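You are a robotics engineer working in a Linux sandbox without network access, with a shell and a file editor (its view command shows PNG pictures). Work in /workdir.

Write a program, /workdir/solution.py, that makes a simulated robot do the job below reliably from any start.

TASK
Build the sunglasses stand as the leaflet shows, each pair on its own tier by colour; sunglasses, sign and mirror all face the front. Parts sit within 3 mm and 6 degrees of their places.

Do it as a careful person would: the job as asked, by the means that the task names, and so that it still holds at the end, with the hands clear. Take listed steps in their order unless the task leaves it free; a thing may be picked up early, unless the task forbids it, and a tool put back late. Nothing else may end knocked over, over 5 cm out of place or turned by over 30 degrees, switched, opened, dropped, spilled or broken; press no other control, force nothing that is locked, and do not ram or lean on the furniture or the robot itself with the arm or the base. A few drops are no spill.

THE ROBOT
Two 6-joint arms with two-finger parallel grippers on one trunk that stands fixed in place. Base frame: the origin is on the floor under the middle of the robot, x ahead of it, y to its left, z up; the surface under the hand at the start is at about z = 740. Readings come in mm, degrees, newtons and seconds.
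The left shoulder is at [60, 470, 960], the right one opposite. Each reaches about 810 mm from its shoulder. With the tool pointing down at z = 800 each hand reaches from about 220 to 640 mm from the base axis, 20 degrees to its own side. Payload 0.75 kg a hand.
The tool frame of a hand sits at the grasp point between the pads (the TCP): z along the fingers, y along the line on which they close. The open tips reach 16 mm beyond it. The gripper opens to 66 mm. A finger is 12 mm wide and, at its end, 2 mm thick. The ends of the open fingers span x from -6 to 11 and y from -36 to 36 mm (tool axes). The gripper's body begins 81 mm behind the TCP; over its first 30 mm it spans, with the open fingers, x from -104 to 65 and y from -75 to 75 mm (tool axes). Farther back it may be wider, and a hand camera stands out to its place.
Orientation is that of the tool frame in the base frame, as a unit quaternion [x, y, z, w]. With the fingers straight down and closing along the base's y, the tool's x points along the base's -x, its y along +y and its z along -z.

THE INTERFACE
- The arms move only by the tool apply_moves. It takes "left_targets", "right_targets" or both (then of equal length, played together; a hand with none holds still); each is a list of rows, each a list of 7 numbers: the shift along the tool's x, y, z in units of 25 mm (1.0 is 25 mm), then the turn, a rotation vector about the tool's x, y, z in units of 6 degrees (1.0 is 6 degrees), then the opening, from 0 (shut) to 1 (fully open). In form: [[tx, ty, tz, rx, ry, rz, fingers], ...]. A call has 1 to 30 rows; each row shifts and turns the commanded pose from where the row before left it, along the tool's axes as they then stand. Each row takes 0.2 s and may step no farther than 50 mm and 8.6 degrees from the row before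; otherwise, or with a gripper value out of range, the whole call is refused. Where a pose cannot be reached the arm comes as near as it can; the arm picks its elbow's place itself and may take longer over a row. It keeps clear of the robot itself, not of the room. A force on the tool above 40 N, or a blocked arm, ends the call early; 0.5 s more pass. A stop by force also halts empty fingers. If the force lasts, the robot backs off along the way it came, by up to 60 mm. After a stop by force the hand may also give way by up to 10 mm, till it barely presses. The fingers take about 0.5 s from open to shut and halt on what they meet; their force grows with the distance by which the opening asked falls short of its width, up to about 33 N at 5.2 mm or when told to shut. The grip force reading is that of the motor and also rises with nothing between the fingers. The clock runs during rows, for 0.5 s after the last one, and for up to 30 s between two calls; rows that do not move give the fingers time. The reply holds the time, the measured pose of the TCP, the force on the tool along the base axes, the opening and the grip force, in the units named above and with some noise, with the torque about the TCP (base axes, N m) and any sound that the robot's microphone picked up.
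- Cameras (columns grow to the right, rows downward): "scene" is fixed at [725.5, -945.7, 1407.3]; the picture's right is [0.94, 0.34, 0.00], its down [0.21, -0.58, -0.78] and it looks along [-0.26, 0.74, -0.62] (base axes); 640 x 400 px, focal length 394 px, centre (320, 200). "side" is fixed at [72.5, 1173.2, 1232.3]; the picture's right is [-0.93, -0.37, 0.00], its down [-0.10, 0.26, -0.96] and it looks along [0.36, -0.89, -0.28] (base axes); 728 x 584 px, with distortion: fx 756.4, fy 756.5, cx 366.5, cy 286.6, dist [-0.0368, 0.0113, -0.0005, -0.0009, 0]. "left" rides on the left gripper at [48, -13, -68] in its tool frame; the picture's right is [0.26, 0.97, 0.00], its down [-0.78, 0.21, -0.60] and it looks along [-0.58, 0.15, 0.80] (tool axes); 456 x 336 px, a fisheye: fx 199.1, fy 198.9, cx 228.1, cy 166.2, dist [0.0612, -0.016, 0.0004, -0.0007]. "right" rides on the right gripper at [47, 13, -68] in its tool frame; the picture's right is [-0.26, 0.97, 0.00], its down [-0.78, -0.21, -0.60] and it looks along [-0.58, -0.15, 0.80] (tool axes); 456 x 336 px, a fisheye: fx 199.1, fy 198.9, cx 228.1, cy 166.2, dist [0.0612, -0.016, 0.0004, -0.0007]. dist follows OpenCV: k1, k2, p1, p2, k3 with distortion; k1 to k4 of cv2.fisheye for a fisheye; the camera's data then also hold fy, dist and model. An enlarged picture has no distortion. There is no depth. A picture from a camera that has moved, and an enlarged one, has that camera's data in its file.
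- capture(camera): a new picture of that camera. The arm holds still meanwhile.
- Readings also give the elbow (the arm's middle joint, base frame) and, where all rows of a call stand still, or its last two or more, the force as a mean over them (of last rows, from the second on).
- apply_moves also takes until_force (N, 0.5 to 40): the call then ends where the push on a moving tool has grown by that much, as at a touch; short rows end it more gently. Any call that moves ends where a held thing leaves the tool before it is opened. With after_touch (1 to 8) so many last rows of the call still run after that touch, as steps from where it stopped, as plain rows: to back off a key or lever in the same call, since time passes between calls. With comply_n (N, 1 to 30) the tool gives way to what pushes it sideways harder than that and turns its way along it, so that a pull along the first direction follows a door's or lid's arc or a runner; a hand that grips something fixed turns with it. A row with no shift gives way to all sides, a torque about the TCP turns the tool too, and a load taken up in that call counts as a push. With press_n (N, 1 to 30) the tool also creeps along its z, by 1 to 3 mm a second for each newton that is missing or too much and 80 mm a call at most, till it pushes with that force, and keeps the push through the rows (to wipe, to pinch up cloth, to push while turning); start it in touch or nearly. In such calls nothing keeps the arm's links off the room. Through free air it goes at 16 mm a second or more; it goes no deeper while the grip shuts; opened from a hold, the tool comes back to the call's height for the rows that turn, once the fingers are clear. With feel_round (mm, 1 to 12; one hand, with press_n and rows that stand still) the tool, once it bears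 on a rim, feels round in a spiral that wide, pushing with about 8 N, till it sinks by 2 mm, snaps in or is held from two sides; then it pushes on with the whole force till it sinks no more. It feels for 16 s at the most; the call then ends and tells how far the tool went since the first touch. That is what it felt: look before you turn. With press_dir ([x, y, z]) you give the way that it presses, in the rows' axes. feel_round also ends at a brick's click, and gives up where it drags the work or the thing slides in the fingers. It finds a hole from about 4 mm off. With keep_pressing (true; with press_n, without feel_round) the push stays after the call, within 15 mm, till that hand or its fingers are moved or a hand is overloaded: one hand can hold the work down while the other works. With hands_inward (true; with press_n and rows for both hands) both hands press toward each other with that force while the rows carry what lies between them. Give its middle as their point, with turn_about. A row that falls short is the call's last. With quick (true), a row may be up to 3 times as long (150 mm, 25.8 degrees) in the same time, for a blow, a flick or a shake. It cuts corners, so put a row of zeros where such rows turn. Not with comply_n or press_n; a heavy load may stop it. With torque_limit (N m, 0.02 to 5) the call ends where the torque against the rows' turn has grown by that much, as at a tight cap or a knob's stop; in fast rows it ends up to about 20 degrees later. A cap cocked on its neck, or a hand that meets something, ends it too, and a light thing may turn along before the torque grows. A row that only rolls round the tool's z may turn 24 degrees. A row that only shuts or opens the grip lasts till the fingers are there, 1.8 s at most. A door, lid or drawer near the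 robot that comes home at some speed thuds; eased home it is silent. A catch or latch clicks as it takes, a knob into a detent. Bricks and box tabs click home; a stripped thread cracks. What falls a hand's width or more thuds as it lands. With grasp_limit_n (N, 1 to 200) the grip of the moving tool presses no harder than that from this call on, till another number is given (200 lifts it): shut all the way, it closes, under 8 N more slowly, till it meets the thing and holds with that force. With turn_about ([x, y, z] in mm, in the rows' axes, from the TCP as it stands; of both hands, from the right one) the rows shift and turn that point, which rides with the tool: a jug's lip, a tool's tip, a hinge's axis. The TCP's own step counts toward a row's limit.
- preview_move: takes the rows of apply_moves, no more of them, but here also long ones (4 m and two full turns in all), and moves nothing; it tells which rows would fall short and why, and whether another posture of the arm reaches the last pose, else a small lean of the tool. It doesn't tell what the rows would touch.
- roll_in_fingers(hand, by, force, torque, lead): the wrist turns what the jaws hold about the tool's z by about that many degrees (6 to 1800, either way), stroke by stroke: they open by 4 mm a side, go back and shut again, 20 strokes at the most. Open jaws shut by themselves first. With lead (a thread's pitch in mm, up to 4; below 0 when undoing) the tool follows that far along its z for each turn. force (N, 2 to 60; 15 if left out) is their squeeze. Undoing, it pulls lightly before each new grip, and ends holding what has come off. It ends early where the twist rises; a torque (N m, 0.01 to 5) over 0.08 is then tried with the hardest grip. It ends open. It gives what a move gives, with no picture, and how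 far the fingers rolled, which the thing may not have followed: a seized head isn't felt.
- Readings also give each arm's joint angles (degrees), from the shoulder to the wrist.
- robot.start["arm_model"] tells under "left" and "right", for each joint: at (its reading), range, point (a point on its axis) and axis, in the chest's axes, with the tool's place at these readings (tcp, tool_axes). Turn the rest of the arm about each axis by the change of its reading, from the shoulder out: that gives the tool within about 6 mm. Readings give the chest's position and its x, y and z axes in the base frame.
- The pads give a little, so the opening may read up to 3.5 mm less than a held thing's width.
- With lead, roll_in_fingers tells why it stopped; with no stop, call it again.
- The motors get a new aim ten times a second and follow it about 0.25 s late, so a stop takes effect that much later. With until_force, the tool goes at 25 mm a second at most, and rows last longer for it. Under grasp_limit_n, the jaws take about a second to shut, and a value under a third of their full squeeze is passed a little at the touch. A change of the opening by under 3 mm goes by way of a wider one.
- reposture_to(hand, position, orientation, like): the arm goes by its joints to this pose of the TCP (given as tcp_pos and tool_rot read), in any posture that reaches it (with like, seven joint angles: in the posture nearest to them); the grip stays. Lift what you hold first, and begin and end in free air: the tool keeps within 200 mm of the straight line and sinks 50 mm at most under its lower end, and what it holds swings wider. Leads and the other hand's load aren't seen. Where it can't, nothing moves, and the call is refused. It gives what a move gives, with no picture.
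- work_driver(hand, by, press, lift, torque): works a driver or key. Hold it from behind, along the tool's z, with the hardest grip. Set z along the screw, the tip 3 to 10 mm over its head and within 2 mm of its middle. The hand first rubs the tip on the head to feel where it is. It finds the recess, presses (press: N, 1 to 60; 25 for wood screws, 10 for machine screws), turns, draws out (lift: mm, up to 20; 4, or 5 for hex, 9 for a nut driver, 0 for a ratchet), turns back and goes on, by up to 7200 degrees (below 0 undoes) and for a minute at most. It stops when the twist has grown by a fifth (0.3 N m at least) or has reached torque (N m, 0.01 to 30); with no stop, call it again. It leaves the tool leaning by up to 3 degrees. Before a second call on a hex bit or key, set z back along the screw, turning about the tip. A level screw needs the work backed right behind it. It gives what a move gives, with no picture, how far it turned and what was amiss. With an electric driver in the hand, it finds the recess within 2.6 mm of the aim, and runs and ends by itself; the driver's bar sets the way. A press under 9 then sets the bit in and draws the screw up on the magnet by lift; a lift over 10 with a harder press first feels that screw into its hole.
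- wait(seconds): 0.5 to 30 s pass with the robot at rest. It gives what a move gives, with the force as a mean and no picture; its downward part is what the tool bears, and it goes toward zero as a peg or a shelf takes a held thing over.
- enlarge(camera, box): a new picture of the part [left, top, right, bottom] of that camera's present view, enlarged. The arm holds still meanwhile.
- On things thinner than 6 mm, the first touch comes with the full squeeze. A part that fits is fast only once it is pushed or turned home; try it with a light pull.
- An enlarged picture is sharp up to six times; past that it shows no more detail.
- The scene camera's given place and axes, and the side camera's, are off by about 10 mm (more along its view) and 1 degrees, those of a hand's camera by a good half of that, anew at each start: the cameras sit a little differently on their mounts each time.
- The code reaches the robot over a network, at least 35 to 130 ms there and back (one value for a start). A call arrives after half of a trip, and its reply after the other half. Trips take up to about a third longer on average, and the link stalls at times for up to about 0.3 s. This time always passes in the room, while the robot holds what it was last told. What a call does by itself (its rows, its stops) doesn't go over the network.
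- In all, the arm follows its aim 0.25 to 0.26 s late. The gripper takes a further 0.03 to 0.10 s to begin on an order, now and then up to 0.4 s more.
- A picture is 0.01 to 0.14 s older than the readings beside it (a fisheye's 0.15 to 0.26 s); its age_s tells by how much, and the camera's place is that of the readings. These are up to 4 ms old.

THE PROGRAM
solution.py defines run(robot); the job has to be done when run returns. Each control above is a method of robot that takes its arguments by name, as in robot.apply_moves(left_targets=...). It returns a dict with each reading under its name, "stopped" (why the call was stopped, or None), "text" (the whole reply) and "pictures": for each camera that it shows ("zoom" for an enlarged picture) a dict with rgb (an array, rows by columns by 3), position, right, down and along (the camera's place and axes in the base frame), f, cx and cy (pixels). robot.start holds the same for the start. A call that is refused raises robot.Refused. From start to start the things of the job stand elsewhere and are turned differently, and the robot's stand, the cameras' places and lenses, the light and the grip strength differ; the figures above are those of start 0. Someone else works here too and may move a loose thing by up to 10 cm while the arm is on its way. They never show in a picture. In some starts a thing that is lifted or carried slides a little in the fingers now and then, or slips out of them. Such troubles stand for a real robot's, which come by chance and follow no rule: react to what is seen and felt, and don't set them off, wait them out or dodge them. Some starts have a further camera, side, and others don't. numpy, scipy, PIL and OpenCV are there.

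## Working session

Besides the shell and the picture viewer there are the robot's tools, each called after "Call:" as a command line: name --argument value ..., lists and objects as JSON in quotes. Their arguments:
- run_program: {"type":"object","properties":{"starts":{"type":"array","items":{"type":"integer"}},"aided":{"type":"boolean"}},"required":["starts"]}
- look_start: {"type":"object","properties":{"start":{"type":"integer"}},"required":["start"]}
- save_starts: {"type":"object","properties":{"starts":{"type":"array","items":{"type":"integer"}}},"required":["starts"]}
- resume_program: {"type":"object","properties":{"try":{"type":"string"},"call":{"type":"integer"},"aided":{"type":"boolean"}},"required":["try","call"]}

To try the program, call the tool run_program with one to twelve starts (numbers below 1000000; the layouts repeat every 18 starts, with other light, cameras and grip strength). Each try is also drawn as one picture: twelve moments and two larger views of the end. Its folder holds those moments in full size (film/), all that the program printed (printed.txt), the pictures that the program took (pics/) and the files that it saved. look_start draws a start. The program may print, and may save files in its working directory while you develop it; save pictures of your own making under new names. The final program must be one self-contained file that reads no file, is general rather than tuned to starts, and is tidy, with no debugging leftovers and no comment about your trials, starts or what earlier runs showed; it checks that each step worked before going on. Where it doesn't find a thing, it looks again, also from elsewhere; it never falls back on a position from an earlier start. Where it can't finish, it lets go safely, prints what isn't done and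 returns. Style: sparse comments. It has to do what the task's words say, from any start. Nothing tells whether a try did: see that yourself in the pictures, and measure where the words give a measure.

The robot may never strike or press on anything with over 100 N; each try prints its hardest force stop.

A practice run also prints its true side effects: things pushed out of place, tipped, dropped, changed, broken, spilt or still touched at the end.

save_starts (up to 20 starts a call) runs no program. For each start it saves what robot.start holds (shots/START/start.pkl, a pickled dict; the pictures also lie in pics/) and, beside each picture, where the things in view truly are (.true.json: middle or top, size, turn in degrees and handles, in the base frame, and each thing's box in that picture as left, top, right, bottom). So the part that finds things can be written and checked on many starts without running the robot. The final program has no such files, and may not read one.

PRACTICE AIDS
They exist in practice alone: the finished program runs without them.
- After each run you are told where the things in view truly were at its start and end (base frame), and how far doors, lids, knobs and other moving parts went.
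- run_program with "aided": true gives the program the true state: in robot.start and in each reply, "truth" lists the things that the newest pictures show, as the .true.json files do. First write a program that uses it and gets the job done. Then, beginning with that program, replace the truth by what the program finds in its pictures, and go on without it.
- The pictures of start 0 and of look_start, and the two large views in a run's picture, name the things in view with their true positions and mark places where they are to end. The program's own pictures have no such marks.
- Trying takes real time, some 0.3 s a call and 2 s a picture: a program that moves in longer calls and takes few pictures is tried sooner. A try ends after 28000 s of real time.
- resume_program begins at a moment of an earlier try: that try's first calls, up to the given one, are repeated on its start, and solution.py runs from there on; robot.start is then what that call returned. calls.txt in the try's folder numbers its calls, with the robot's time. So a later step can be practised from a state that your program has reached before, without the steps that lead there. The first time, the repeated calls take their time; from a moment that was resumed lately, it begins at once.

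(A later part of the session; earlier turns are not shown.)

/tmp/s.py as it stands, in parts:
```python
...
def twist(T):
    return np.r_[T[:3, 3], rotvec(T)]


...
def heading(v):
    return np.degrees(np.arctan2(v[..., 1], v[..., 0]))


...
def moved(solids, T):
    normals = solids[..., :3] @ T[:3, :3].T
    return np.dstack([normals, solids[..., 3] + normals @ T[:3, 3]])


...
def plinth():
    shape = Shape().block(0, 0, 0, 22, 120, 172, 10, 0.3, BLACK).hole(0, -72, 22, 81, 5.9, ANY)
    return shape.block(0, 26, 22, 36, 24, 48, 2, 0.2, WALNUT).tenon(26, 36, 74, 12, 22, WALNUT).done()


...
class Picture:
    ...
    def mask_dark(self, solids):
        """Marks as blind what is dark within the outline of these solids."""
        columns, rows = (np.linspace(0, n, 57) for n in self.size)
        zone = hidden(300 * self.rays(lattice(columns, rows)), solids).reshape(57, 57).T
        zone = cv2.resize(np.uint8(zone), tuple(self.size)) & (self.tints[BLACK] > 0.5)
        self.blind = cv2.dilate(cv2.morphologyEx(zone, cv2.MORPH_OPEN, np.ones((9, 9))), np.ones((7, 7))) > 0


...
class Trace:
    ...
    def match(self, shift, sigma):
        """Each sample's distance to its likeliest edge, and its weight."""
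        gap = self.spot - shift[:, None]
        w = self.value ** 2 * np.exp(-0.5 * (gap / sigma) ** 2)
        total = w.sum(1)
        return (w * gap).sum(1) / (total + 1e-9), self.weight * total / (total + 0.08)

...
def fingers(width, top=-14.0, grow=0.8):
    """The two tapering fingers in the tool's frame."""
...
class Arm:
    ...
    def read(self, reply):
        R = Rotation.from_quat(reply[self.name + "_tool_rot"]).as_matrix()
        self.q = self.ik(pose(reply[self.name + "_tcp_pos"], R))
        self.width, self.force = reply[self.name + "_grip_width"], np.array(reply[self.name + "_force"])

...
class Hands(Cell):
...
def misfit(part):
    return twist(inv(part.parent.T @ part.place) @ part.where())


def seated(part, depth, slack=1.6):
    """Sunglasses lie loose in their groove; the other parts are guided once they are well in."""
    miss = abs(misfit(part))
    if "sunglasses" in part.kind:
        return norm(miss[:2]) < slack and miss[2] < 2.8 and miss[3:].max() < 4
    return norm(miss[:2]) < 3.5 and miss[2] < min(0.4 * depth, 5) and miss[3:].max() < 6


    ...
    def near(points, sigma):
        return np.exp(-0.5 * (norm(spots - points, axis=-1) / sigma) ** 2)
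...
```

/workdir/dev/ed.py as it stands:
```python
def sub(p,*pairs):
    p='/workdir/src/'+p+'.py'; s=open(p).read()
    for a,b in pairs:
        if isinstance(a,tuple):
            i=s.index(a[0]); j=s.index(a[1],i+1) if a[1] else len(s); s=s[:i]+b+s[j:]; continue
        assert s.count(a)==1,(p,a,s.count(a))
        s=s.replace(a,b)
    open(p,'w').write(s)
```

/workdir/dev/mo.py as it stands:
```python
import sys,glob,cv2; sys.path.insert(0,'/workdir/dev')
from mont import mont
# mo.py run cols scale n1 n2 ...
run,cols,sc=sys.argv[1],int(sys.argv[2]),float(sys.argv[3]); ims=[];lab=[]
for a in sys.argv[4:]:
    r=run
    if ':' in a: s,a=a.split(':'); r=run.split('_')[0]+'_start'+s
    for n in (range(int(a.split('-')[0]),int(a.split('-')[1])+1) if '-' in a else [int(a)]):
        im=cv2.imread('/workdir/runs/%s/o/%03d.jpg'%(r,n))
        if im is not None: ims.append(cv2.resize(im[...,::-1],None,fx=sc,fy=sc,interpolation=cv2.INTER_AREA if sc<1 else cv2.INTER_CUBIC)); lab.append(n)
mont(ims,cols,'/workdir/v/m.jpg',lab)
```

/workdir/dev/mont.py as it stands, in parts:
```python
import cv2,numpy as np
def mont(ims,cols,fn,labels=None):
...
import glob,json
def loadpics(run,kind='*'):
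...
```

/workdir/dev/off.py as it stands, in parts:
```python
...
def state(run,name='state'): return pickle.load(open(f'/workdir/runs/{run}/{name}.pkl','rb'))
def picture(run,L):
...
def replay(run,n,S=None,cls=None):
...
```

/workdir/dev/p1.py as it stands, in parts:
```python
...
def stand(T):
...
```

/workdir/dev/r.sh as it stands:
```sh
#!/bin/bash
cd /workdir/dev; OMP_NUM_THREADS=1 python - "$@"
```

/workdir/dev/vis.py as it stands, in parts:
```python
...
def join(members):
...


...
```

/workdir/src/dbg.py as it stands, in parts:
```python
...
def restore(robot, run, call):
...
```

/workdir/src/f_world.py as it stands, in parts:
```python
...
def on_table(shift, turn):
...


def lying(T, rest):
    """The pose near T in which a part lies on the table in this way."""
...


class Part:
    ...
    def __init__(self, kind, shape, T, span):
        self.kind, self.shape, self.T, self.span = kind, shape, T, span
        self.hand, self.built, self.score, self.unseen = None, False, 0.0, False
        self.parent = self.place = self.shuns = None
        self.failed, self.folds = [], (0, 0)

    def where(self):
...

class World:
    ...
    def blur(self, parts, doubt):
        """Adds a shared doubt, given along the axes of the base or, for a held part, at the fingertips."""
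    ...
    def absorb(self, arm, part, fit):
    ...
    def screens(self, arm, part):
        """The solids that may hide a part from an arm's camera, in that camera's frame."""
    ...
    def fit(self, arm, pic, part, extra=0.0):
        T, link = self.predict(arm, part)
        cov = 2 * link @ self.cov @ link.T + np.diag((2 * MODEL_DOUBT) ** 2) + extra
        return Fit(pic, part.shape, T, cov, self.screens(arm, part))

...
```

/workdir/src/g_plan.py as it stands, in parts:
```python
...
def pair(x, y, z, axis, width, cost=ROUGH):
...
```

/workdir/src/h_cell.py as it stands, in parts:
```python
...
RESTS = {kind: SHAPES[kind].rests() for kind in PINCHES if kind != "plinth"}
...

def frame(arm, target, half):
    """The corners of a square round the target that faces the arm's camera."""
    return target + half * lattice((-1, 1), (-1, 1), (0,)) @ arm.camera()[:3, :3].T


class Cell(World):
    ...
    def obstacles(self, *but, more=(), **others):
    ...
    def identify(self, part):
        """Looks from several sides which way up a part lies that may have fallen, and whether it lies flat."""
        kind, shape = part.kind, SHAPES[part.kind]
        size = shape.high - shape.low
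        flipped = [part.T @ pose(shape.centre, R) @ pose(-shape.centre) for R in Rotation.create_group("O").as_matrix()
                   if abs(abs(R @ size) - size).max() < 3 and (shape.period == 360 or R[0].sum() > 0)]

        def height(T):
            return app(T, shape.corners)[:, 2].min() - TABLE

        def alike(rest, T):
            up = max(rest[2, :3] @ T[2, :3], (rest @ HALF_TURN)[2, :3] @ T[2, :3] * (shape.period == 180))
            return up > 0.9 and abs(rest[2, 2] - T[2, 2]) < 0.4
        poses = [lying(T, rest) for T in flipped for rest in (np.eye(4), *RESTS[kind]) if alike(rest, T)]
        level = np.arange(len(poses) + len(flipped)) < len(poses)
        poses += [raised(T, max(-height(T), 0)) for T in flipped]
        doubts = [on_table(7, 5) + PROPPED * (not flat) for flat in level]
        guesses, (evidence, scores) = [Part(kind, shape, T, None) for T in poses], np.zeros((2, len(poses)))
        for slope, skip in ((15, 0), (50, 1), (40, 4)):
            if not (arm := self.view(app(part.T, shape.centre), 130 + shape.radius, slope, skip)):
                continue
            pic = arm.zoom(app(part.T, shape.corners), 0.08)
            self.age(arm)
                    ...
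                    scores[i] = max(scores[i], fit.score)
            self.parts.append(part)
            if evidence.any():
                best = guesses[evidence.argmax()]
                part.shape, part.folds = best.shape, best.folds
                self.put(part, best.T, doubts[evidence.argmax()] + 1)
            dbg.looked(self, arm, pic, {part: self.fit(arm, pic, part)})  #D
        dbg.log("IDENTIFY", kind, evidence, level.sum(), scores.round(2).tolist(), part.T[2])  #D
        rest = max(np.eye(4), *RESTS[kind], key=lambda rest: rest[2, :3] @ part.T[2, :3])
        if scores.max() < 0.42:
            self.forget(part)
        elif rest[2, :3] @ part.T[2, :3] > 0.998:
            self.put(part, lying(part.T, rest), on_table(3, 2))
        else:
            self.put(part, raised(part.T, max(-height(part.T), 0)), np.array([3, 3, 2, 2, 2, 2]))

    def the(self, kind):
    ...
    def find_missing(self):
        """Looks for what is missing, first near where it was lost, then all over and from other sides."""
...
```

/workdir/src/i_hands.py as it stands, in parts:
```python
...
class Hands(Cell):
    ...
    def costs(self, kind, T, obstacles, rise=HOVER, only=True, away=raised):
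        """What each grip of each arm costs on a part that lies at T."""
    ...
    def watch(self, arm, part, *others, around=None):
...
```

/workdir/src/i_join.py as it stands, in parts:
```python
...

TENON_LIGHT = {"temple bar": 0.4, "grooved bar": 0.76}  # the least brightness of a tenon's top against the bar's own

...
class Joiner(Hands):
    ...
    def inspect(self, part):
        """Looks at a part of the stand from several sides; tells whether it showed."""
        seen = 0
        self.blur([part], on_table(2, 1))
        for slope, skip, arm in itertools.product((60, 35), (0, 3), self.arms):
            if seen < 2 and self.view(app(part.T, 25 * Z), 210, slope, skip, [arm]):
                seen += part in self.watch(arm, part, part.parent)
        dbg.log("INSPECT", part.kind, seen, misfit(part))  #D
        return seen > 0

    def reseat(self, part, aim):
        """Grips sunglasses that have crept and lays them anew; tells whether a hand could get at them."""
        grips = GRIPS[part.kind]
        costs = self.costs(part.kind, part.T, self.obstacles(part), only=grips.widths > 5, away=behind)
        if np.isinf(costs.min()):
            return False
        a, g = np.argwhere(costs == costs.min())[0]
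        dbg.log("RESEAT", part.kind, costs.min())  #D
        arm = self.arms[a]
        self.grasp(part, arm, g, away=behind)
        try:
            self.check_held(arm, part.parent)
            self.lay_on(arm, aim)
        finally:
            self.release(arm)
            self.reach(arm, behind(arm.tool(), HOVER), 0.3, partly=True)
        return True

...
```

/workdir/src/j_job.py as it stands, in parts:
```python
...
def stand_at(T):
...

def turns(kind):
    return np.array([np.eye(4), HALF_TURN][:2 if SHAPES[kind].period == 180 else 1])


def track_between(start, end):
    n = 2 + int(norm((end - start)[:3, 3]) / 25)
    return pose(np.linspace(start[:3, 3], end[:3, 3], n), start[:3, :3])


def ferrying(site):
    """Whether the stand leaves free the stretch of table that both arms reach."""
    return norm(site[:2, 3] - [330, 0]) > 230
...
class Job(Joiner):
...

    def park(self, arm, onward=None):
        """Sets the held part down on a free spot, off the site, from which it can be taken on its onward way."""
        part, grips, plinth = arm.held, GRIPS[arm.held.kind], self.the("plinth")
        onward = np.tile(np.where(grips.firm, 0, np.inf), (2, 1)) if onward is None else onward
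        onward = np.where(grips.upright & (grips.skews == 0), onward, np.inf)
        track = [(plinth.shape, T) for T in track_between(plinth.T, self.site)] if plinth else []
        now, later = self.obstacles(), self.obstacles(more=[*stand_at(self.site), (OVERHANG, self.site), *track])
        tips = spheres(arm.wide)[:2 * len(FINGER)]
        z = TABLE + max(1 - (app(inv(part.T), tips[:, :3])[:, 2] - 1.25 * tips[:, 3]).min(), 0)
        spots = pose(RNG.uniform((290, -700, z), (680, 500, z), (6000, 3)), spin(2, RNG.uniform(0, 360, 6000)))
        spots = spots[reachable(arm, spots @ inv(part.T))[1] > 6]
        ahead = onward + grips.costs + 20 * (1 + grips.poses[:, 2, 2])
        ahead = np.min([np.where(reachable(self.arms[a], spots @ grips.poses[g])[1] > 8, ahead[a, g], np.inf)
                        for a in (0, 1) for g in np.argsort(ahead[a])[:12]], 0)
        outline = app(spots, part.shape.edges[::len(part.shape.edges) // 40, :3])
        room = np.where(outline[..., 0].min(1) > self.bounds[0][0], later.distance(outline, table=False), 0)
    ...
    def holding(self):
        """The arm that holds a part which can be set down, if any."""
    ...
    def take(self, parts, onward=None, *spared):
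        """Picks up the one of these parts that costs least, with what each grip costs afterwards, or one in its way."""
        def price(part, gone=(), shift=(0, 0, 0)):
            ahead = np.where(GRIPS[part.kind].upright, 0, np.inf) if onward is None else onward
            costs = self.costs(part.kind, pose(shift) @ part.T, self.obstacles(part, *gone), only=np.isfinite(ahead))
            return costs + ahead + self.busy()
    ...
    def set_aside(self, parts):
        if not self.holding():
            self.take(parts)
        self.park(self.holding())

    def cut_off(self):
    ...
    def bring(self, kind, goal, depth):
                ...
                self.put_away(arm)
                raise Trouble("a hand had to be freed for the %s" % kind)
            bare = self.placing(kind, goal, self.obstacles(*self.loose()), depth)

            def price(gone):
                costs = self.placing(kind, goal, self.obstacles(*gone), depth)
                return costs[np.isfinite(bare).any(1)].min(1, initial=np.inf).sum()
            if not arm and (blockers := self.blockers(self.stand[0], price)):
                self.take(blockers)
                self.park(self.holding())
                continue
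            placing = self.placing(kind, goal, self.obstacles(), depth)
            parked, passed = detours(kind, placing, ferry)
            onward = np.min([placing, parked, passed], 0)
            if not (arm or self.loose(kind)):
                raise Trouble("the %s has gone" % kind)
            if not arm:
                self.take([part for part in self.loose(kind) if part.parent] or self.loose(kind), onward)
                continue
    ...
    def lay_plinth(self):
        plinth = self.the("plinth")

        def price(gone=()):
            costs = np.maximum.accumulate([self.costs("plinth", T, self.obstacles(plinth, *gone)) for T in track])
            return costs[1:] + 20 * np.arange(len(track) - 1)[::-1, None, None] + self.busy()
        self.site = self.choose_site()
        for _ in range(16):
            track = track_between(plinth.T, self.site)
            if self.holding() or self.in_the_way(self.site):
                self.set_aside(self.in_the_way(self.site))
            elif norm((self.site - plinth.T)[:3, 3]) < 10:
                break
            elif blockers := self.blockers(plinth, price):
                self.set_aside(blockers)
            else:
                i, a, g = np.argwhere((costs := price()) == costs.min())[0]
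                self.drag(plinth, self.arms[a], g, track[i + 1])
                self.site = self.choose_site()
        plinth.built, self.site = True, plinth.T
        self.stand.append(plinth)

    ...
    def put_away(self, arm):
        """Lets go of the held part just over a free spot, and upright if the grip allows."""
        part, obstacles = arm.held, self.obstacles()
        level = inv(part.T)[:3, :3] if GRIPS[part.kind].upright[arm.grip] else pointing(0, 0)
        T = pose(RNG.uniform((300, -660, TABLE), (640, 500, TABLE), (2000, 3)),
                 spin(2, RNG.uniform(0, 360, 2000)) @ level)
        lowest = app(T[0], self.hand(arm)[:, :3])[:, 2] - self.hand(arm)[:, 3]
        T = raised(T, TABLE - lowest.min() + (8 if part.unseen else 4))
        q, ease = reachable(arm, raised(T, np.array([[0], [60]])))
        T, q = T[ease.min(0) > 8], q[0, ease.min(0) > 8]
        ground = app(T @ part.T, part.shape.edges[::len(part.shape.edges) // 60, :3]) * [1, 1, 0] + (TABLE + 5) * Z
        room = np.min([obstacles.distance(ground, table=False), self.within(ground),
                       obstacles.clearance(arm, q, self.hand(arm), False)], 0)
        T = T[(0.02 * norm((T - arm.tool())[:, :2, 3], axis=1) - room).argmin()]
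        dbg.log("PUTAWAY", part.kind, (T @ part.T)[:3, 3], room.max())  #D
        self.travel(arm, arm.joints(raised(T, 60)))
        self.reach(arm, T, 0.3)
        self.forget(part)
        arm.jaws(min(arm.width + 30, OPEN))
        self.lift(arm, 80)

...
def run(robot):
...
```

```bash
cd /workdir; dev/r.sh <<'EOF' 2>&1 | tail -40
from fake import *
import glob, os
np.set_printoptions(precision=1, suppress=True, linewidth=200)
cks=sorted(int(os.path.basename(f)[:-4]) for f in glob.glob('/workdir/runs/043_start252/ck/*.pkl'))
for c in [c for c in cks if c>290]:
    j=dbg.restore(None,'043_start252',c)
    P=j.stand[0].T
    yaw=lambda p:((J.heading((J.inv(P)@p.T)[:3,0])+90)%180-90)
    print(c,len(j.stand),' '.join('%s'%np.r_[J.misfit(p)[[0,1,5]]] for p in j.stand if 'sungl' in p.kind), np.array([yaw(p) for p in j.stand if p.kind in('beam','post','grooved bar')]), P[:2,3], round(J.heading(P[:3,0]),1))
EOF
grep -n "ye[a-z]*\[" runs/043_start252/log.txt | sed -n '1,100p' | awk '{printf "%s %s %s %s ", $1,$2,$3,$4; n=match($0,/!?yellow\[[^]]*\]/); print substr($0,RSTART,RLENGTH)}' | tail -32
```

```text
291 9 [0.8 1.2 0.1] [ 0.5  0.2 -0.2 -0.5] [349.3 -30.6] 68.1
327 9 [1.  1.3 0.4] [ 0.6  0.  -0.4 -1.2] [349.  -30.8] 68.2
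337 10 [1.1 1.9 0.3] [ 0.2 -0.3 -0.2 -0.3 -0.2] [349.2 -30.7] 68.2
352 10 [1.1 1.  0.2] [ 0.5 -0.2  0.1 -0.3 -0. ] [349.1 -30. ] 68.2
360 11 [0.9 0.8 0. ] [0.7 0.2 0.5] [ 0.1 -0.2  0.1 -0.3 -0.1] [349.1 -30. ] 68.2
375 11 [ 0.8  0.7 -0. ] [ 0.6 -0.6  0.7] [ 0.6  0.4 -0.  -0.3 -0.2] [349.1 -30.1] 68.3
383 12 [0.9 0.  0. ] [ 0.6 -0.6  0.7] [ 0.6  0.5 -0.1 -0.3 -0.3 -0.1] [349.3 -30.2] 68.3
398 12 [0.9 0.  0. ] [0.7 0.3 1.6] [ 0.4  0.3 -0.1 -0.4 -1.3 -0. ] [349.5 -30. ] 68.2
407 13 [0.9 0.  0. ] [ 0.7 -0.4  0.6] [ 0.2  0.2 -0.1 -0.4 -0.3 -0.  -0.2] [349.2 -29.8] 68.2
422 13 [0.9 0.  0. ] [ 1.  -0.4  0.7] [ 0.1  0.1 -0.4 -0.6 -0.4 -0.5 -0.3] [349.1 -30.2] 68.1
432 14 [0.9 0.  0. ] [ 0.8 -0.5  0.7] [ 0.1  0.1 -0.4 -0.7 -0.6 -0.6 -0.4] [349.3 -30.3] 68.0
455 14 [0.9 0.  0. ] [ 0.8 -0.5  0.7] [ 0.1  0.1 -0.4 -0.7 -0.6 -0.7 -0.4] [349.3 -30.4] 68.0
469 14 [0.9 0.  0. ] [ 0.8 -0.7  0.9] [ 0.   0.  -0.1 -0.2 -0.5 -0.2 -0.5] [349.2 -30.2] 68.1
479 15 [0.9 0.  0. ] [ 0.9 -0.7  0.9] [ 0.   0.  -0.1 -0.1 -0.4 -0.1 -0.2  0. ] [349.3 -30.4] 68.1
510 15 [0.9 0.  0. ] [ 0.9 -0.7  0.4] [ 0.   0.   0.1  0.2  0.1  0.1 -0.2 -0. ] [349.1 -29.7] 68.1
522 16 [0.9 0.  0. ] [ 0.8 -1.   0.3] [0.2 0.4 0.3] [ 0.   0.   0.   0.  -0.1  0.  -0.   0. ] [349.  -29.6] 68.1
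538 16 [0.9 0.  0. ] [ 0.9 -0.9  0.3] [ 0.9 -0.1  0.5] [ 0.   0.   0.1  0.3  0.3 -0.  -0.3 -0.2] [349.  -29.9] 68.1
547 17 [0.9 0.  0. ] [ 0.9 -1.1  0.5] [ 0.9 -0.1  0.5] [ 0.   0.  -0.1 -0.3 -0.   0.   0.   0.1  0.1] [349.3 -29.6] 68.0
561 17 [0.9 0.  0. ] [ 0.9 -1.1  0.5] [ 1.3 -0.4  0.6] [ 0.   0.  -0.  -0.1  0.   0.  -0.2  0.   0.1] [349.2 -29.7] 68.1
569 18 [0.9 0.  0. ] [ 0.9 -1.1  0.5] [ 1.3 -0.5  0.4] [ 0.   0.  -0.  -0.1 -0.  -0.  -0.2  0.1 -0.1] [349.2 -29.7] 68.1
585 18 [0.9 0.  0. ] [ 0.9 -1.1  0.5] [ 0.5 -0.5  0.2] [0.  0.  0.1 0.  0.1 0.2 0.1 0.3 0.2] [349.1 -29.4] 68.1
597 19 [0.9 0.  0. ] [ 0.9 -1.1  0.5] [ 0.6 -0.4  0.4] [0.  0.  0.1 0.1 0.1 0.2 0.1 0.3 0.3] [349.3 -29.4] 68.1
188: 387 L56 l yellow[0.51 0.49 0.81 n327 s0.6]
198: 396 L57 l yellow[0.55 0.46 0.81 n333 s0.4]
201: 400 L58 l yellow[0.55 0.52 0.82 n500 s1.0]
211: 421 L62 r yellow[0.56 0.56 0.58 n313 s0.6]
214: 426 L63 r yellow[0.66 0.63 0.85 n338 s0.6]
223: 432 L64 r yellow[0.64 0.59 0.92 n121 s0.4]
233: 450 L68 r yellow[0.59 0.53 0.79 n292 s0.4]
236: 454 L69 r yellow[0.53 0.44 0.81 n500 s1.0]
244: 464 L70 r yellow[0.59 0.49 0.93 n478 s0.3]
256: 487 L74 r yellow[0.71 0.67 0.86 n286 s1.3]
259: 490 L75 r yellow[0.66 0.60 0.93 n185 s1.5]
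269: 500 L76 r yellow[0.62 0.60 0.77 n169 s0.3]
295: 550 L85 r yellow[0.48 0.39 0.64 n263 s1.0]
298: 554 L86 r yellow[0.67 0.48 0.64 n113 s1.5]
307: 562 L87 r yellow[0.56 0.42 0.69 n155 s0.6]
318: 583 L91 l yellow[0.55 0.53 0.68 n173 s0.6]
321: 587 L92 l yellow[0.50 0.46 0.75 n188 s0.7]
326: 592 L93 l yellow[0.54 0.45 0.82 n188 s0.6]
329: 595 L94 l yellow[0.56 0.46 0.79 n240 s0.5]
339: 615 L98 r yellow[0.54 0.39 0.60 n339 s0.5]
342: 618 L99 r yellow[0.54 0.47 0.79 n370 s0.6]
350: 625 L100 r yellow[0.57 0.42 0.87 n386 s0.8]
555: 964 L160 r yellow[0.42 0.35 0.82 n468 s2.0]
556: 973 L161 l yellow[0.47 0.47 0.68 n500 s2.4]
560: 979 L162 l yellow[0.51 0.36 0.77 n165 s2.8]
561: 983 L163 l yellow[0.47 0.44 0.65 n198 s2.7]
564: 989 L164 l yellow[0.34 0.34 0.12 n128 s1.8]
570:1014 L165 l !yellow[0.00 !yellow[0.00 0.00 0.00 n0 s0.0]
577:1031 L166 l !yellow[0.00 !yellow[0.00 0.00 0.00 n0 s0.0]
584:1054 L167 l !yellow[0.00 !yellow[0.00 0.00 0.00 n0 s0.0]
586:1068 L168 r yellow[0.51 yellow[0.51 0.41 0.69 n433 s1.2]
587:1077 L169 l yellow[0.61 yellow[0.61 0.57 0.90 n379 s1.4]
```

```bash
cd /workdir; python dev/mo.py 043_start252 3 0.95 158 159 160 161 163 164
```

```text
(no output)
```

View /workdir/v/m.jpg

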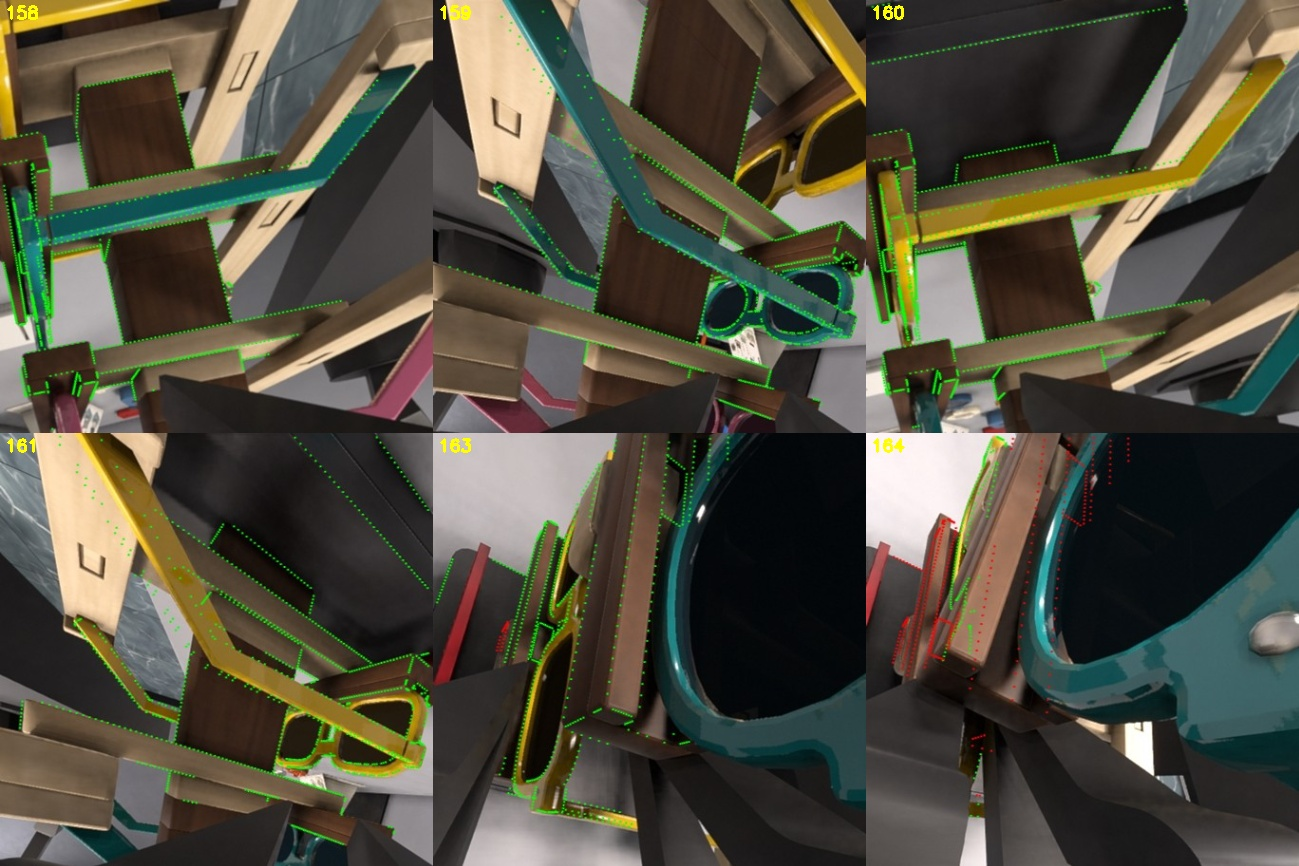

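```bash
cd /workdir; sed -n '20,200p' dev/fake.py | grep -n "def \|class " ; grep -n "def replay" -A22 dev/*.py | cut -c1-260 | head -50; cat src/dbg.py | cut -c1-220
```

```text
1:    def tenon_shows(s,*a): return True
2:    def recover(s): s.note.append('!'); super().recover()
3:    def survey(s): s.mark_bounds()
6:def make(st):
dev/off.py:12:def replay(run,n,S=None,cls=None):
dev/off.py-13-    S=S or state(run); L=[l for l in S['looks'] if l['n']==n][0]
dev/off.py-14-    W=(cls or h_job.Cell)(Stub(int(run.split('start')[-1]))); arm=[a for a in W.arms if a.name==L['arm']][0]
dev/off.py-15-    arm.mount=L['eye']; arm.q=arm.ik(L['C']@inv(L['eye'])); arm.width=L['width']; W.cov*=.1**2
dev/off.py-16-    for k,T,h,b,_ in L['parts']:
dev/off.py-17-        p=W.add(k,T,on_table(1,.5)); p.built=b
dev/off.py-18-        if h: W.put(p,inv(arm.tool())@T,np.array([1,1,1,1,1,1.]),arm); arm.held=p
dev/off.py-19-    pic=picture(run,L); pic.mask_dark(moved(fingers(arm.width,-60,3).screen,inv(arm.eye())))
dev/off.py-20-    return W,arm,pic
import pickle, time, os, numpy as np, cv2
ON = os.path.basename(os.path.dirname(os.getcwd())) == 'runs'
N = [0]; SHOT = [0]; MOVES = []; LOOKS = []; T0 = time.time()
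def log(*a):
    if ON:
        with open('log.txt', 'a') as f: print('%4d' % (time.time() - T0), *a, file=f)
    else: print(*a)
np.set_printoptions(precision=1, suppress=True, linewidth=170)
def overlay(W, arm, pic, parts, name):
    import d_vision as D
    im = pic.rgb.copy()
    for p, col in parts:
        tr = D.Trace(pic, p.shape, W.predict(arm, p)[0], W.screens(arm, p), 3, 400)
        for u, v in tr.uv: cv2.circle(im, (int(round(u * 8)), int(round(v * 8))), 4, col, -1, cv2.LINE_AA, 3)
    os.makedirs('o', exist_ok=True); cv2.imwrite('o/%s.jpg' % name, im[..., ::-1], [cv2.IMWRITE_JPEG_QUALITY, 90])
def short(k): return k.replace(' sunglasses', '').replace('temple bar', 'tbar').replace('grooved bar', 'gbar')
def looked(W, arm, pic, fits):
    JOB[0] = W
    if not ON: return
    N[0] += 1
    log('L%d' % N[0], arm.name[0], ' '.join('%s%s[%.2f %.2f %.2f n%d s%.1f]' % ('' if f.good else '!', short(p.kind), f.score, f.weakest, f.fill, f.n, f.strain) for p, f in fits.items()))
    overlay(W, arm, pic, [(p, (0, 255, 0) if f.good else (255, 0, 0)) for p, f in fits.items()], '%03d' % N[0])
    LOOKS.append(dict(n=N[0], shot=SHOT[0] - 1, arm=arm.name, f=pic.f, c=pic.c, white=pic.white, C=arm.camera(), eye=arm.eye(), width=arm.width, q=arm.q, parts=[(p.kind, p.where(), bool(p.hand), p.built, (fits[p].score, 
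def found(W, arm, pic, parts):
    if not ON: return
    log('  found', ' '.join('%s%s %.2f' % (short(p.kind), p.T[:2, 3].round(), p.score) for p in parts))
    log('  tried', ' '.join('%s%s[%.2f %.2f %.2f]' % (short(k), T[:2, 3].round(), f.score, f.weakest, f.fill) for f, k, T in W.tried if f.score > .25))
    if parts: overlay(W, arm, pic, [(p, (0, 255, 255) if p in parts else (0, 255, 0)) for p in W.parts if p.hand in (None, arm)], '%03d' % N[0])
def moved(arm, start, sent, path):
    MOVES.append(dict(arm=arm.name, start=start, sent=sent, path=np.array(path), cmd=arm.command, q=arm.q, force=arm.force, tau=arm.weight(arm.q), look=N[0]))
def save(W, name='state'):
    if not ON: return
    pickle.dump(dict(parts=[(p.kind, p.T, p.built) for p in W.parts], cal=[a.cal for a in W.arms], moves=MOVES, looks=LOOKS), open(name + '.pkl', 'wb'))

CALLS = [0]; LIMIT = [4500]; JOB = [None]
class Counted:
    def __init__(s, r): s.r = r; s.start = r.start; s.Refused = r.Refused
    def __getattr__(s, n):
        f = getattr(s.r, n)
        def g(**k):
            if time.time() - T0 > LIMIT[0]: save(JOB[0]); raise SystemExit('time limit')
            CALLS[0] += 1; out = f(**k)
            if out.get('stopped') or k.get('press_n'): log('  REPLY', out['stopped'], '|', ' '.join(l for l in out['text'].split('\n') if not l.startswith(('left_', 'right_', 'chest', 'time')))[:330])
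            return out
        return g
def checkpoint(job, label=''):
    if not ON: return
    robot = job.arms[0].robot; shapes = [p.shape for p in job.parts]
    mis = job.mishaps; job.mishaps = None
    for a in job.arms: a.robot = None
    for p in job.parts: p.shape = None
    os.makedirs('ck', exist_ok=True); pickle.dump(job, open('ck/%d.pkl' % CALLS[0], 'wb'))
    job.mishaps = mis
    for a in job.arms: a.robot = robot
    for p, s in zip(job.parts, shapes): p.shape = s
    log('CHECKPOINT', CALLS[0], label)
def restore(robot, run, call):
    import c_parts
    job = pickle.load(open('/workdir/runs/%s/ck/%d.pkl' % (run, call), 'rb')); CALLS[0] = call
    for a in job.arms: a.robot = Counted(robot) if robot else None
    job.mishaps = (c_parts.Trouble, ValueError) + ((robot.Refused,) if robot else ())
    for p in job.parts: p.shape = c_parts.SHAPES[p.kind]; p.failed = []; p.folds = (0, 0)
    return job
def trace():
    import traceback; return traceback.format_exc()
```

```bash
cd /workdir; cat > dev/rev.py <<'EOF'
from fake import *
import re, sys, io, contextlib
def review(run, mode):
    log=open('/workdir/runs/%s/log.txt'%run).read().split('\n')
    i=[k for k,l in enumerate(log) if 'CHECKPOINT' in l and 'review' in l][0]
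    j=dbg.restore(None,run,int(log[i].split()[2])); S=state(run); out=[]; ns=[]
    for l in log[i+1:]:
        if m:=re.match(r' *\d+ L(\d+)',l): ns.append(int(m[1]))
        if 'RESEAT' in l: break
        if 'INSPECT' in l:
            p=j.the(' '.join(l.split()[2:4])); j.blur([p],J.on_table(2,1)); sc=[]
            if mode=='front': p.shape=J.FRONTS[p.kind]
            for n in ns:
                L=[x for x in S['looks'] if x['n']==n][0]; arm=[a for a in j.arms if a.name==L['arm']][0]
                arm.q=L['q']; arm.width=L['width']; pic=picture(run,L); pic.mask_dark(J.moved(J.fingers(arm.width,-60,3).screen,J.inv(arm.eye())))
                arm.zoom=lambda pts: pic
                with contextlib.redirect_stdout(io.StringIO()): seen=j.watch(arm,p,p.parent)
                sc.append('%.2f'%p.score if p in seen else '-')
            p.shape=J.SHAPES[p.kind]
            out.append('%s %s %s'%(p.kind[:2],J.misfit(p)[[0,1,5]],'/'.join(sc))); ns=[]
    return out
if __name__=='__main__':
    for s in sys.argv[2:]:
        for mode in('rigid','front'): print(s,mode,*review(sys.argv[1]+'_start'+s,mode),sep='  ')
EOF
cd dev; export OMP_NUM_THREADS=1; python rev.py 043 252 251 257 248 249 250 > /tmp/a.txt 2>&1 & python rev.py 043 253 254 255 256 258 > /tmp/b.txt 2>&1; wait; cat /tmp/a.txt /tmp/b.txt
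```

```text
252  rigid  pi [ 0.65 -0.33  0.46] 0.51/0.53  te [2.32 1.33 1.77] 0.44/0.52  ye [3.76 3.79 2.17] 0.42/0.47
252  front  pi [ 0.61 -0.11  0.45] 0.48/0.57  te [-0.11 -0.53  0.47] -/0.52  ye [-0.27  1.1  -0.25] -/0.55
251  rigid  pi [ 1.48 -0.47  0.22] 0.49/0.53  te [ 0.21 -0.02  0.07] 0.62/0.54  ye [0.97 0.39 0.65] 0.48/0.52
251  front  pi [ 1.51 -0.2   0.21] 0.57/0.59  te [0.09 0.07 0.03] 0.59/0.51  ye [0.98 0.68 0.61] 0.52/0.48
257  rigid  pi [0.63 0.08 0.19] 0.53/0.51  te [ 1.16  0.26 -0.18] 0.51/0.50  ye [0.12 1.8  0.26] 0.51/0.49
257  front  pi [0.59 0.38 0.19] 0.59/0.58  te [ 1.27  0.56 -0.21] 0.50/0.45  ye [0.46 2.09 0.14] 0.55/0.44
248  rigid  pi [ 0.85 -0.71  0.41] 0.56/0.53  te [-0.14 -0.48  0.14] 0.45/0.51  ye [0.45 0.48 0.36] 0.59/0.50
248  front  pi [ 0.85 -0.52  0.44] 0.60/0.58  te [-0.12 -0.41  0.23] 0.56/0.56  ye [0.45 0.79 0.3 ] 0.60/0.57
249  rigid  pi [1.43 0.57 0.06] 0.56/0.45  te [0.17 0.5  0.28] 0.64/0.45  ye [ 0.19  0.41 -0.07] 0.50/0.58
249  front  pi [1.48 0.76 0.03] 0.61/0.57  te [0.12 0.63 0.27] 0.60/0.53  ye [ 0.3   0.63 -0.26] 0.45/0.56
250  rigid  pi [-0.23  1.05  0.09] 0.54/0.52  te [-0.13  1.52 -0.24] 0.54/0.59  ye [-0.45  0.01  0.47] 0.55/0.31
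250  front  pi [-0.52  1.2   0.27] 0.60/0.45  te [-0.4   1.56  0.07] 0.56/0.59  ye [-0.53  0.09  0.57] 0.58/0.47
253  rigid  pi [ 0.52  0.21 -0.06] 0.45/0.49  te [ 0.1  -1.34 -0.19] 0.60/0.54  ye [1.29 0.55 0.57] 0.43/0.49
253  front  pi [ 0.36  0.62 -0.05] 0.54/0.44  te [ 0.14 -1.25 -0.43] 0.60/0.38  ye [1.07 0.83 0.44] 0.56/0.38
254  rigid  pi [-0.05  0.03  0.73] 0.57/0.47  te [ 0.05 -1.87  0.38] 0.57/0.49  ye [-1.12 -0.59  0.3 ] 0.52/0.52
254  front  pi [0.05 0.26 0.7 ] 0.59/0.57  te [ 0.2  -1.69  0.37] 0.56/0.56  ye [-1.52 -0.4   0.37] 0.45/0.54
255  rigid  pi [-0.06 -1.04  0.29] 0.54/0.57  te [ 0.16 -0.52 -0.18] 0.68/0.57  ye [ 0.08 -1.06 -0.1 ] 0.44/0.35
255  front  pi [-0.05 -0.78  0.26] 0.49/0.58  te [ 0.02 -0.41 -0.42] 0.63/0.55  ye [ 0.08 -0.55 -0.03] 0.54/0.52
256  rigid  pi [1.76 0.39 0.46] 0.53/0.54  te [ 0.06 -0.45  0.62] 0.53/0.62  ye [0.55 0.11 0.42] 0.50/0.57
256  front  pi [1.51 0.37 0.61] 0.57/0.48  te [-0.14 -0.12  0.82] 0.52/0.62  ye [0.52 0.12 0.28] 0.49/0.57
258  rigid  pi [ 0.33 -0.05 -0.03] 0.58/0.54  te [0.4  0.76 0.45] 0.60/0.68  ye [-0.45  0.39 -0.18] 0.61/0.37
258  front  pi [ 0.15 -0.22  0.1 ] 0.60/0.49  te [0.27 0.76 0.5 ] 0.60/0.56  ye [-0.48  0.5  -0.09] 0.61/0.53
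```

```bash
cd /workdir; cat > dev/rev2.py <<'EOF'
from fake import *
import re, sys
def go(run):
    log=open('/workdir/runs/%s/log.txt'%run).read().split('\n'); S=state(run); out=[]
    for l in log:
        if m:=re.match(r' *\d+ L(\d+) . !?(\w+)',l): n,k=int(m[1]),m[2]+' sunglasses'
        if ('RESULT' in l and 'sungl' in l) or ' lay ' in l:
            r=[]
            for mode in (0,1):
                W,arm,pic=replay(run,n,S,J.Job); p=W.the(k)
                if mode: p.shape=J.FRONTS[k]
                if not p.hand: W.blur([p],np.array([1.5,1.5,.5,.5,.5,1]))
                T=p.where(); f=W.fit(arm,pic,p)
                if f.good: W.absorb(arm,p,f)
                r.append((f,J.twist(J.inv(T)@p.where())))
            d=r[1][1]-r[0][1]
            out.append((run[-3:],n,k[:2],'R' if 'RESULT' in l else 'l',r[0][0].score,r[0][0].strain,r[1][0].good,r[1][0].score,r[1][0].n,*d[[0,1,2,5]]))
    return out
rows=[r for s in sys.argv[1:] for r in go(s)]
for r in rows:
    if not r[6] or max(abs(r[9]),abs(r[10]))>.7: print('%s %d %s %s rigid %.2f s%.1f front %s %.2f n%d  d %.1f %.1f %.1f %.1f'%r)
for t in 'Rl':
    a=np.array([r[6:] for r in rows if r[3]==t],float); print(t,len(a),a.mean(0).round(2).tolist(),a.std(0).round(2).tolist())
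EOF
cd dev; export OMP_NUM_THREADS=1; python rev2.py 043_start{248,249,250,251,252,253} > /tmp/a.txt 2>&1 & python rev2.py 041_start242 043_start{254,255,256,257,258} > /tmp/b.txt 2>&1; wait; cat /tmp/a.txt /tmp/b.txt
```

```text
249 82 ye l rigid 0.53 s0.4 front True 0.56 n241  d -0.8 0.2 1.6 -0.2
252 165 ye l rigid 0.00 s0.0 front False 0.00 n41  d 0.0 0.0 0.0 0.0
252 166 ye l rigid 0.00 s0.0 front False 0.05 n52  d 0.0 0.0 0.0 0.0
252 167 ye l rigid 0.00 s0.0 front False 0.07 n48  d 0.0 0.0 0.0 0.0
R 19 [1.0, 0.57, 342.74, 0.07, -0.02, 0.01, 0.02] [0.0, 0.03, 37.94, 0.17, 0.06, 0.03, 0.06]
l 26 [0.88, 0.53, 182.46, -0.05, 0.11, 0.22, -0.08] [0.32, 0.18, 60.49, 0.29, 0.26, 0.44, 0.15]
254 63 ye R rigid 0.58 s0.1 front True 0.57 n327  d 0.7 0.3 -0.1 -0.0
R 33 [1.0, 0.58, 345.12, 0.07, -0.01, 0.03, -0.02] [0.0, 0.04, 31.7, 0.21, 0.12, 0.05, 0.12]
l 31 [1.0, 0.64, 176.35, 0.0, 0.12, 0.1, -0.04] [0.0, 0.06, 31.07, 0.27, 0.17, 0.2, 0.11]
```

```bash
cd /workdir; grep -n "def rests" -A22 src/b_shape.py; dev/r.sh <<'EOF'
from fake import *
np.set_printoptions(precision=2, suppress=True)
for k,v in J.RESTS.items(): print(k,J.SHAPES[k].high-J.SHAPES[k].low,J.SHAPES[k].period,[r[2].round(2).tolist() for r in v])
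EOF
```

```text
120:    def rests(self):
121-        """The poses in which the shape can lie on the plane z = 0 when it is not upright."""
122-        volumes, poses, downs = self.halves.prod(1), [], [-Z]
123-        middle = volumes @ self.frames[:, :3, 3] / volumes.sum()
124-        for down in ConvexHull(self.corners).equations[:, :3]:
125-            T = pose(R=Rotation.align_vectors(-Z, down)[0].as_matrix()) @ pose(-middle)
126-            points = app(T, self.corners)
127-            height = -points[:, 2].min()
128-            foot = cv2.convexHull(points[points[:, 2] < 0.8 - height, :2].astype(np.float32))
129-            if cv2.pointPolygonTest(foot, (0, 0), True) > 0.22 * height and (downs @ down).max() < 0.99:
130-                poses.append(raised(T, height))
131-                downs += [down, down * [-1, -1, 1] if self.period == 180 else down]
132-        return poses
133-
134-    def done(self, prune=True):
135-        E, self.frames, self.halves = np.array(self.edges), np.array(self.frames), np.array(self.halves)
136-        if prune:
137-            corner = E[:, :3] + (E[:, 6:9] + E[:, 9:12]) * E[:, 12:13]
138-            a, b = (self.holds(corner + s * 0.6 * (E[:, 6:9] - E[:, 9:12])) for s in (1, -1))
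139-            buried = self.holds(corner + 0.6 * (E[:, 6:9] + E[:, 9:12]))
140-            foot = buried & b & ~a & (E[:, 11] < -0.99)
141-            E[foot, :3], E[foot, 9:12], E[foot, 12], E[foot, 14] = corner[foot], Z, 0, 0.3
142-            self.keep = foot | ~(a | b | buried) | (E[:, 14] < 0)  #D
beam [ 28. 160.  24.] 180 [[-1.0, 0.0, 0.0, 14.0], [-0.0, 0.0, -1.0, 24.0]]
temple bar [166.  24.  17.] 180 [[0.0, 1.0, 0.0, 12.0], [-0.0, 0.0, -1.0, 17.0]]
grooved bar [120.  24.  15.] 180 [[0.0, 1.0, 0.0, 12.0], [-0.0, 0.0, -1.0, 15.0]]
post [24. 48. 92.] 180 [[-1.0, 0.0, 0.0, 12.0], [0.0, 1.0, 0.0, 24.0]]
cap [51.7 37.7 53.5] 180 [[0.0, 1.0, 0.0, 18.85], [-1.0, 0.0, 0.0, 25.85], [-0.0, 0.0, -1.0, 53.5]]
sign [80.  5. 38.] 360 [[0.0, 1.0, 0.0, 2.5], [0.0, -1.0, 0.0, 2.5]]
mirror [96.54  6.   70.68] 360 [[-0.0, 1.0, -0.01, 3.09], [-0.0, -1.0, -0.01, 3.09]]
yellow sunglasses [143.6  138.57  42.4 ] 360 [[-0.0, 1.0, 0.04, 1.98], [0.0, -0.05, -1.0, 40.88]]
teal sunglasses [143.6  138.53  41.45] 360 [[0.0, 1.0, 0.04, 1.97], [0.0, -0.04, -1.0, 39.88]]
pink sunglasses [143.6  138.65  45.93] 360 [[-0.0, 1.0, 0.04, 1.97], [0.0, -0.07, -1.0, 44.47]]
```

```bash
cd /workdir/dev; python - <<'EOF'
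from ed import sub
sub('j_job', ('''def turns(kind):
    return np.array([np.eye(4), HALF_TURN][:2 if SHAPES[kind].period == 180 else 1])


''',''))
sub('h_cell', ('''def frame(arm, target, half):''','''def turns(kind):
    return np.array([np.eye(4), HALF_TURN][:2 if SHAPES[kind].period == 180 else 1])


def nearest_rest(kind, T):
    """The way of lying on the table that is nearest to the pose T, and the cosine of the angle between them."""
    rests = [rest @ turn for rest in (np.eye(4), *RESTS[kind]) for turn in turns(kind)]
    return max(((rest, rest[2, :3] @ T[2, :3]) for rest in rests), key=lambda pair: pair[1])


def frame(arm, target, half):'''),
('if abs(abs(R @ size) - size).max() < 3 and (shape.period == 360 or R[0].sum() > 0)]',
 'if abs(abs(R @ size) - size).max() < (3 if kind in STYLES else 17)\n                   and (shape.period == 360 or R[:, 0].sum() > 0)]'),
(('''
        def alike(rest, T):''','''        level = np.arange'''),'''        poses = [lying(T, near[0]) for T in flipped if (near := nearest_rest(kind, T))[1] > 0.9]
'''),
('''        rest = max(np.eye(4), *RESTS[kind], key=lambda rest: rest[2, :3] @ part.T[2, :3])
''','''        rest, cosine = nearest_rest(kind, part.T)
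'''),
('elif rest[2, :3] @ part.T[2, :3] > 0.998:','elif cosine > 0.998:'))
sub('f_world', ('self.failed, self.folds = [], (0, 0)','self.failed, self.folds, self.telling = [], (0, 0), None'),
('return Fit(pic, part.shape, T, cov, self.screens(arm, part))','return Fit(pic, part.telling or part.shape, T, cov, self.screens(arm, part))'))
sub('i_join', ('''        """Looks at a part of the stand from several sides; tells whether it showed."""
        seen = 0
''','''        """Looks at a pair's front from several sides, as its temples may have swung; tells whether it showed."""
        seen, part.telling = 0, FRONTS[part.kind]
'''),
('''        costs = self.costs(part.kind, part.T, self.obstacles(part), only=grips.widths > 5, away=behind)
        if np.isinf(costs.min()):
''','''        costs = np.max([self.costs(part.kind, T, self.obstacles(part), only=grips.skews == 0, away=behind)
                        for T in (part.T, part.parent.T @ part.place)], 0)
        if costs.min() > (RISKY if seated(part, 5, 2.7) else 1000):
'''),
('''TENON_LIGHT =''','''RISKY = 45  # the cost of a grip that may touch the tier above
TENON_LIGHT ='''),
("tells whether a hand could get at them.","tells whether a hand could get at them."))
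sub('j_job', ('''            ahead = np.where(GRIPS[part.kind].upright, 0, np.inf) if onward is None else onward
''','''            fallen = part.T[2, 2] < 0.9
            ahead = np.where(GRIPS[part.kind].upright | fallen, 0, np.inf) if onward is None else onward
'''),
('''        if not self.holding():
            self.take(parts)
        self.park(self.holding())
''','''        if not any(arm.held for arm in self.arms):
            self.take(parts)
        if arm := self.holding():
            return self.park(arm)
        self.put_away(next(arm for arm in self.arms if arm.held))
        self.find_missing()
'''),
('''                self.take(blockers)
                self.park(self.holding())
''','''                self.set_aside(blockers)
'''),
('''        part, obstacles = arm.held, self.obstacles()
        level''','''        part, obstacles = arm.held, self.obstacles(more=self.reserved())
        level'''),
('''        part, grips, plinth = arm.held, GRIPS[arm.held.kind], self.the("plinth")
''','''        part, grips = arm.held, GRIPS[arm.held.kind]
'''),
('''        track = [(plinth.shape, T) for T in track_between(plinth.T, self.site)] if plinth else []
        now, later = self.obstacles(), self.obstacles(more=[*stand_at(self.site), (OVERHANG, self.site), *track])
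''','''        now, later = self.obstacles(), self.obstacles(more=self.reserved())
'''),
('''    def park(self, arm, onward=None):''','''    def reserved(self):
        """The room that the whole stand will take, and the plinth on its way there."""
        if self.site is None or not (plinth := self.the("plinth")):
            return []
        track = [(plinth.shape, T) for T in track_between(plinth.T, self.site)]
        return [*stand_at(self.site), (OVERHANG, self.site), *track]

    def park(self, arm, onward=None):'''))
EOF
sed -i 's/p.failed = \[\]; p.folds = (0, 0)/p.failed = []; p.folds = (0, 0); p.telling = None/; s/    for p in job.parts: p.shape = None/    tell = [p.telling for p in job.parts]\n    for p in job.parts: p.shape = p.telling = None/; s/for p, s in zip(job.parts, shapes): p.shape = s/for p, s, t in zip(job.parts, shapes, tell): p.shape, p.telling = s, t/' ../src/dbg.py
sed -n '/def identify/,/def the/p' ../src/h_cell.py | head -24; grep -n "set_aside\|holding()" ../src/*.py; grep -n "Part(" ../src/*.py
```

```text
    def identify(self, part):
        """Looks from several sides which way up a part lies that may have fallen, and whether it lies flat."""
        kind, shape = part.kind, SHAPES[part.kind]
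        size = shape.high - shape.low
        flipped = [part.T @ pose(shape.centre, R) @ pose(-shape.centre) for R in Rotation.create_group("O").as_matrix()
                   if abs(abs(R @ size) - size).max() < (3 if kind in STYLES else 17)
                   and (shape.period == 360 or R[:, 0].sum() > 0)]

        def height(T):
            return app(T, shape.corners)[:, 2].min() - TABLE
        poses = [lying(T, near[0]) for T in flipped if (near := nearest_rest(kind, T))[1] > 0.9]
        level = np.arange(len(poses) + len(flipped)) < len(poses)
        poses += [raised(T, max(-height(T), 0)) for T in flipped]
        doubts = [on_table(7, 5) + PROPPED * (not flat) for flat in level]
        guesses, (evidence, scores) = [Part(kind, shape, T, None) for T in poses], np.zeros((2, len(poses)))
        for slope, skip in ((15, 0), (50, 1), (40, 4)):
            if not (arm := self.view(app(part.T, shape.centre), 130 + shape.radius, slope, skip)):
                continue
            pic = arm.zoom(app(part.T, shape.corners), 0.08)
            self.age(arm)
            self.parts.remove(part)
            for i, guess in enumerate(guesses):
                root = adjoint(inv(guess.T) @ pose(app(guess.T, shape.centre))) * doubts[i]
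                fit = self.fit_hinged(arm, pic, guess, root @ root.T)
../src/j_job.py:206:    def set_aside(self, parts):
../src/j_job.py:209:        if arm := self.holding():
../src/j_job.py:229:            if (arm := self.holding()) and arm.held.kind != kind:
../src/j_job.py:242:                self.set_aside(blockers)
../src/j_job.py:298:            if self.holding() or self.in_the_way(self.site):
../src/j_job.py:299:                self.set_aside(self.in_the_way(self.site))
../src/j_job.py:303:                self.set_aside(blockers)
../src/j_job.py:373:        if self.setbacks == 3 and (arm := self.holding()):
../src/j_job.py:393:            self.set_aside(parts)
../src/f_world.py:51:        part = Part(kind, SHAPES[kind], T, self.extend(6))
../src/f_world.py:177:                tips = Part("fingers", fingers(opening), np.eye(4), None)
../src/f_world.py:244:        part = Part(kind, SHAPES[kind], T, None)
../src/f_world.py:270:            part = Part(kind, SHAPES[kind], lying(arm.camera() @ fit.T, rest), None)
../src/h_cell.py:162:            fit = self.fit(arm, pic, Part(kind, SHAPES[kind], T, None), np.diag(doubt ** 2) + LEANING)
../src/h_cell.py:192:        guesses, (evidence, scores) = [Part(kind, shape, T, None) for T in poses], np.zeros((2, len(poses)))
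```

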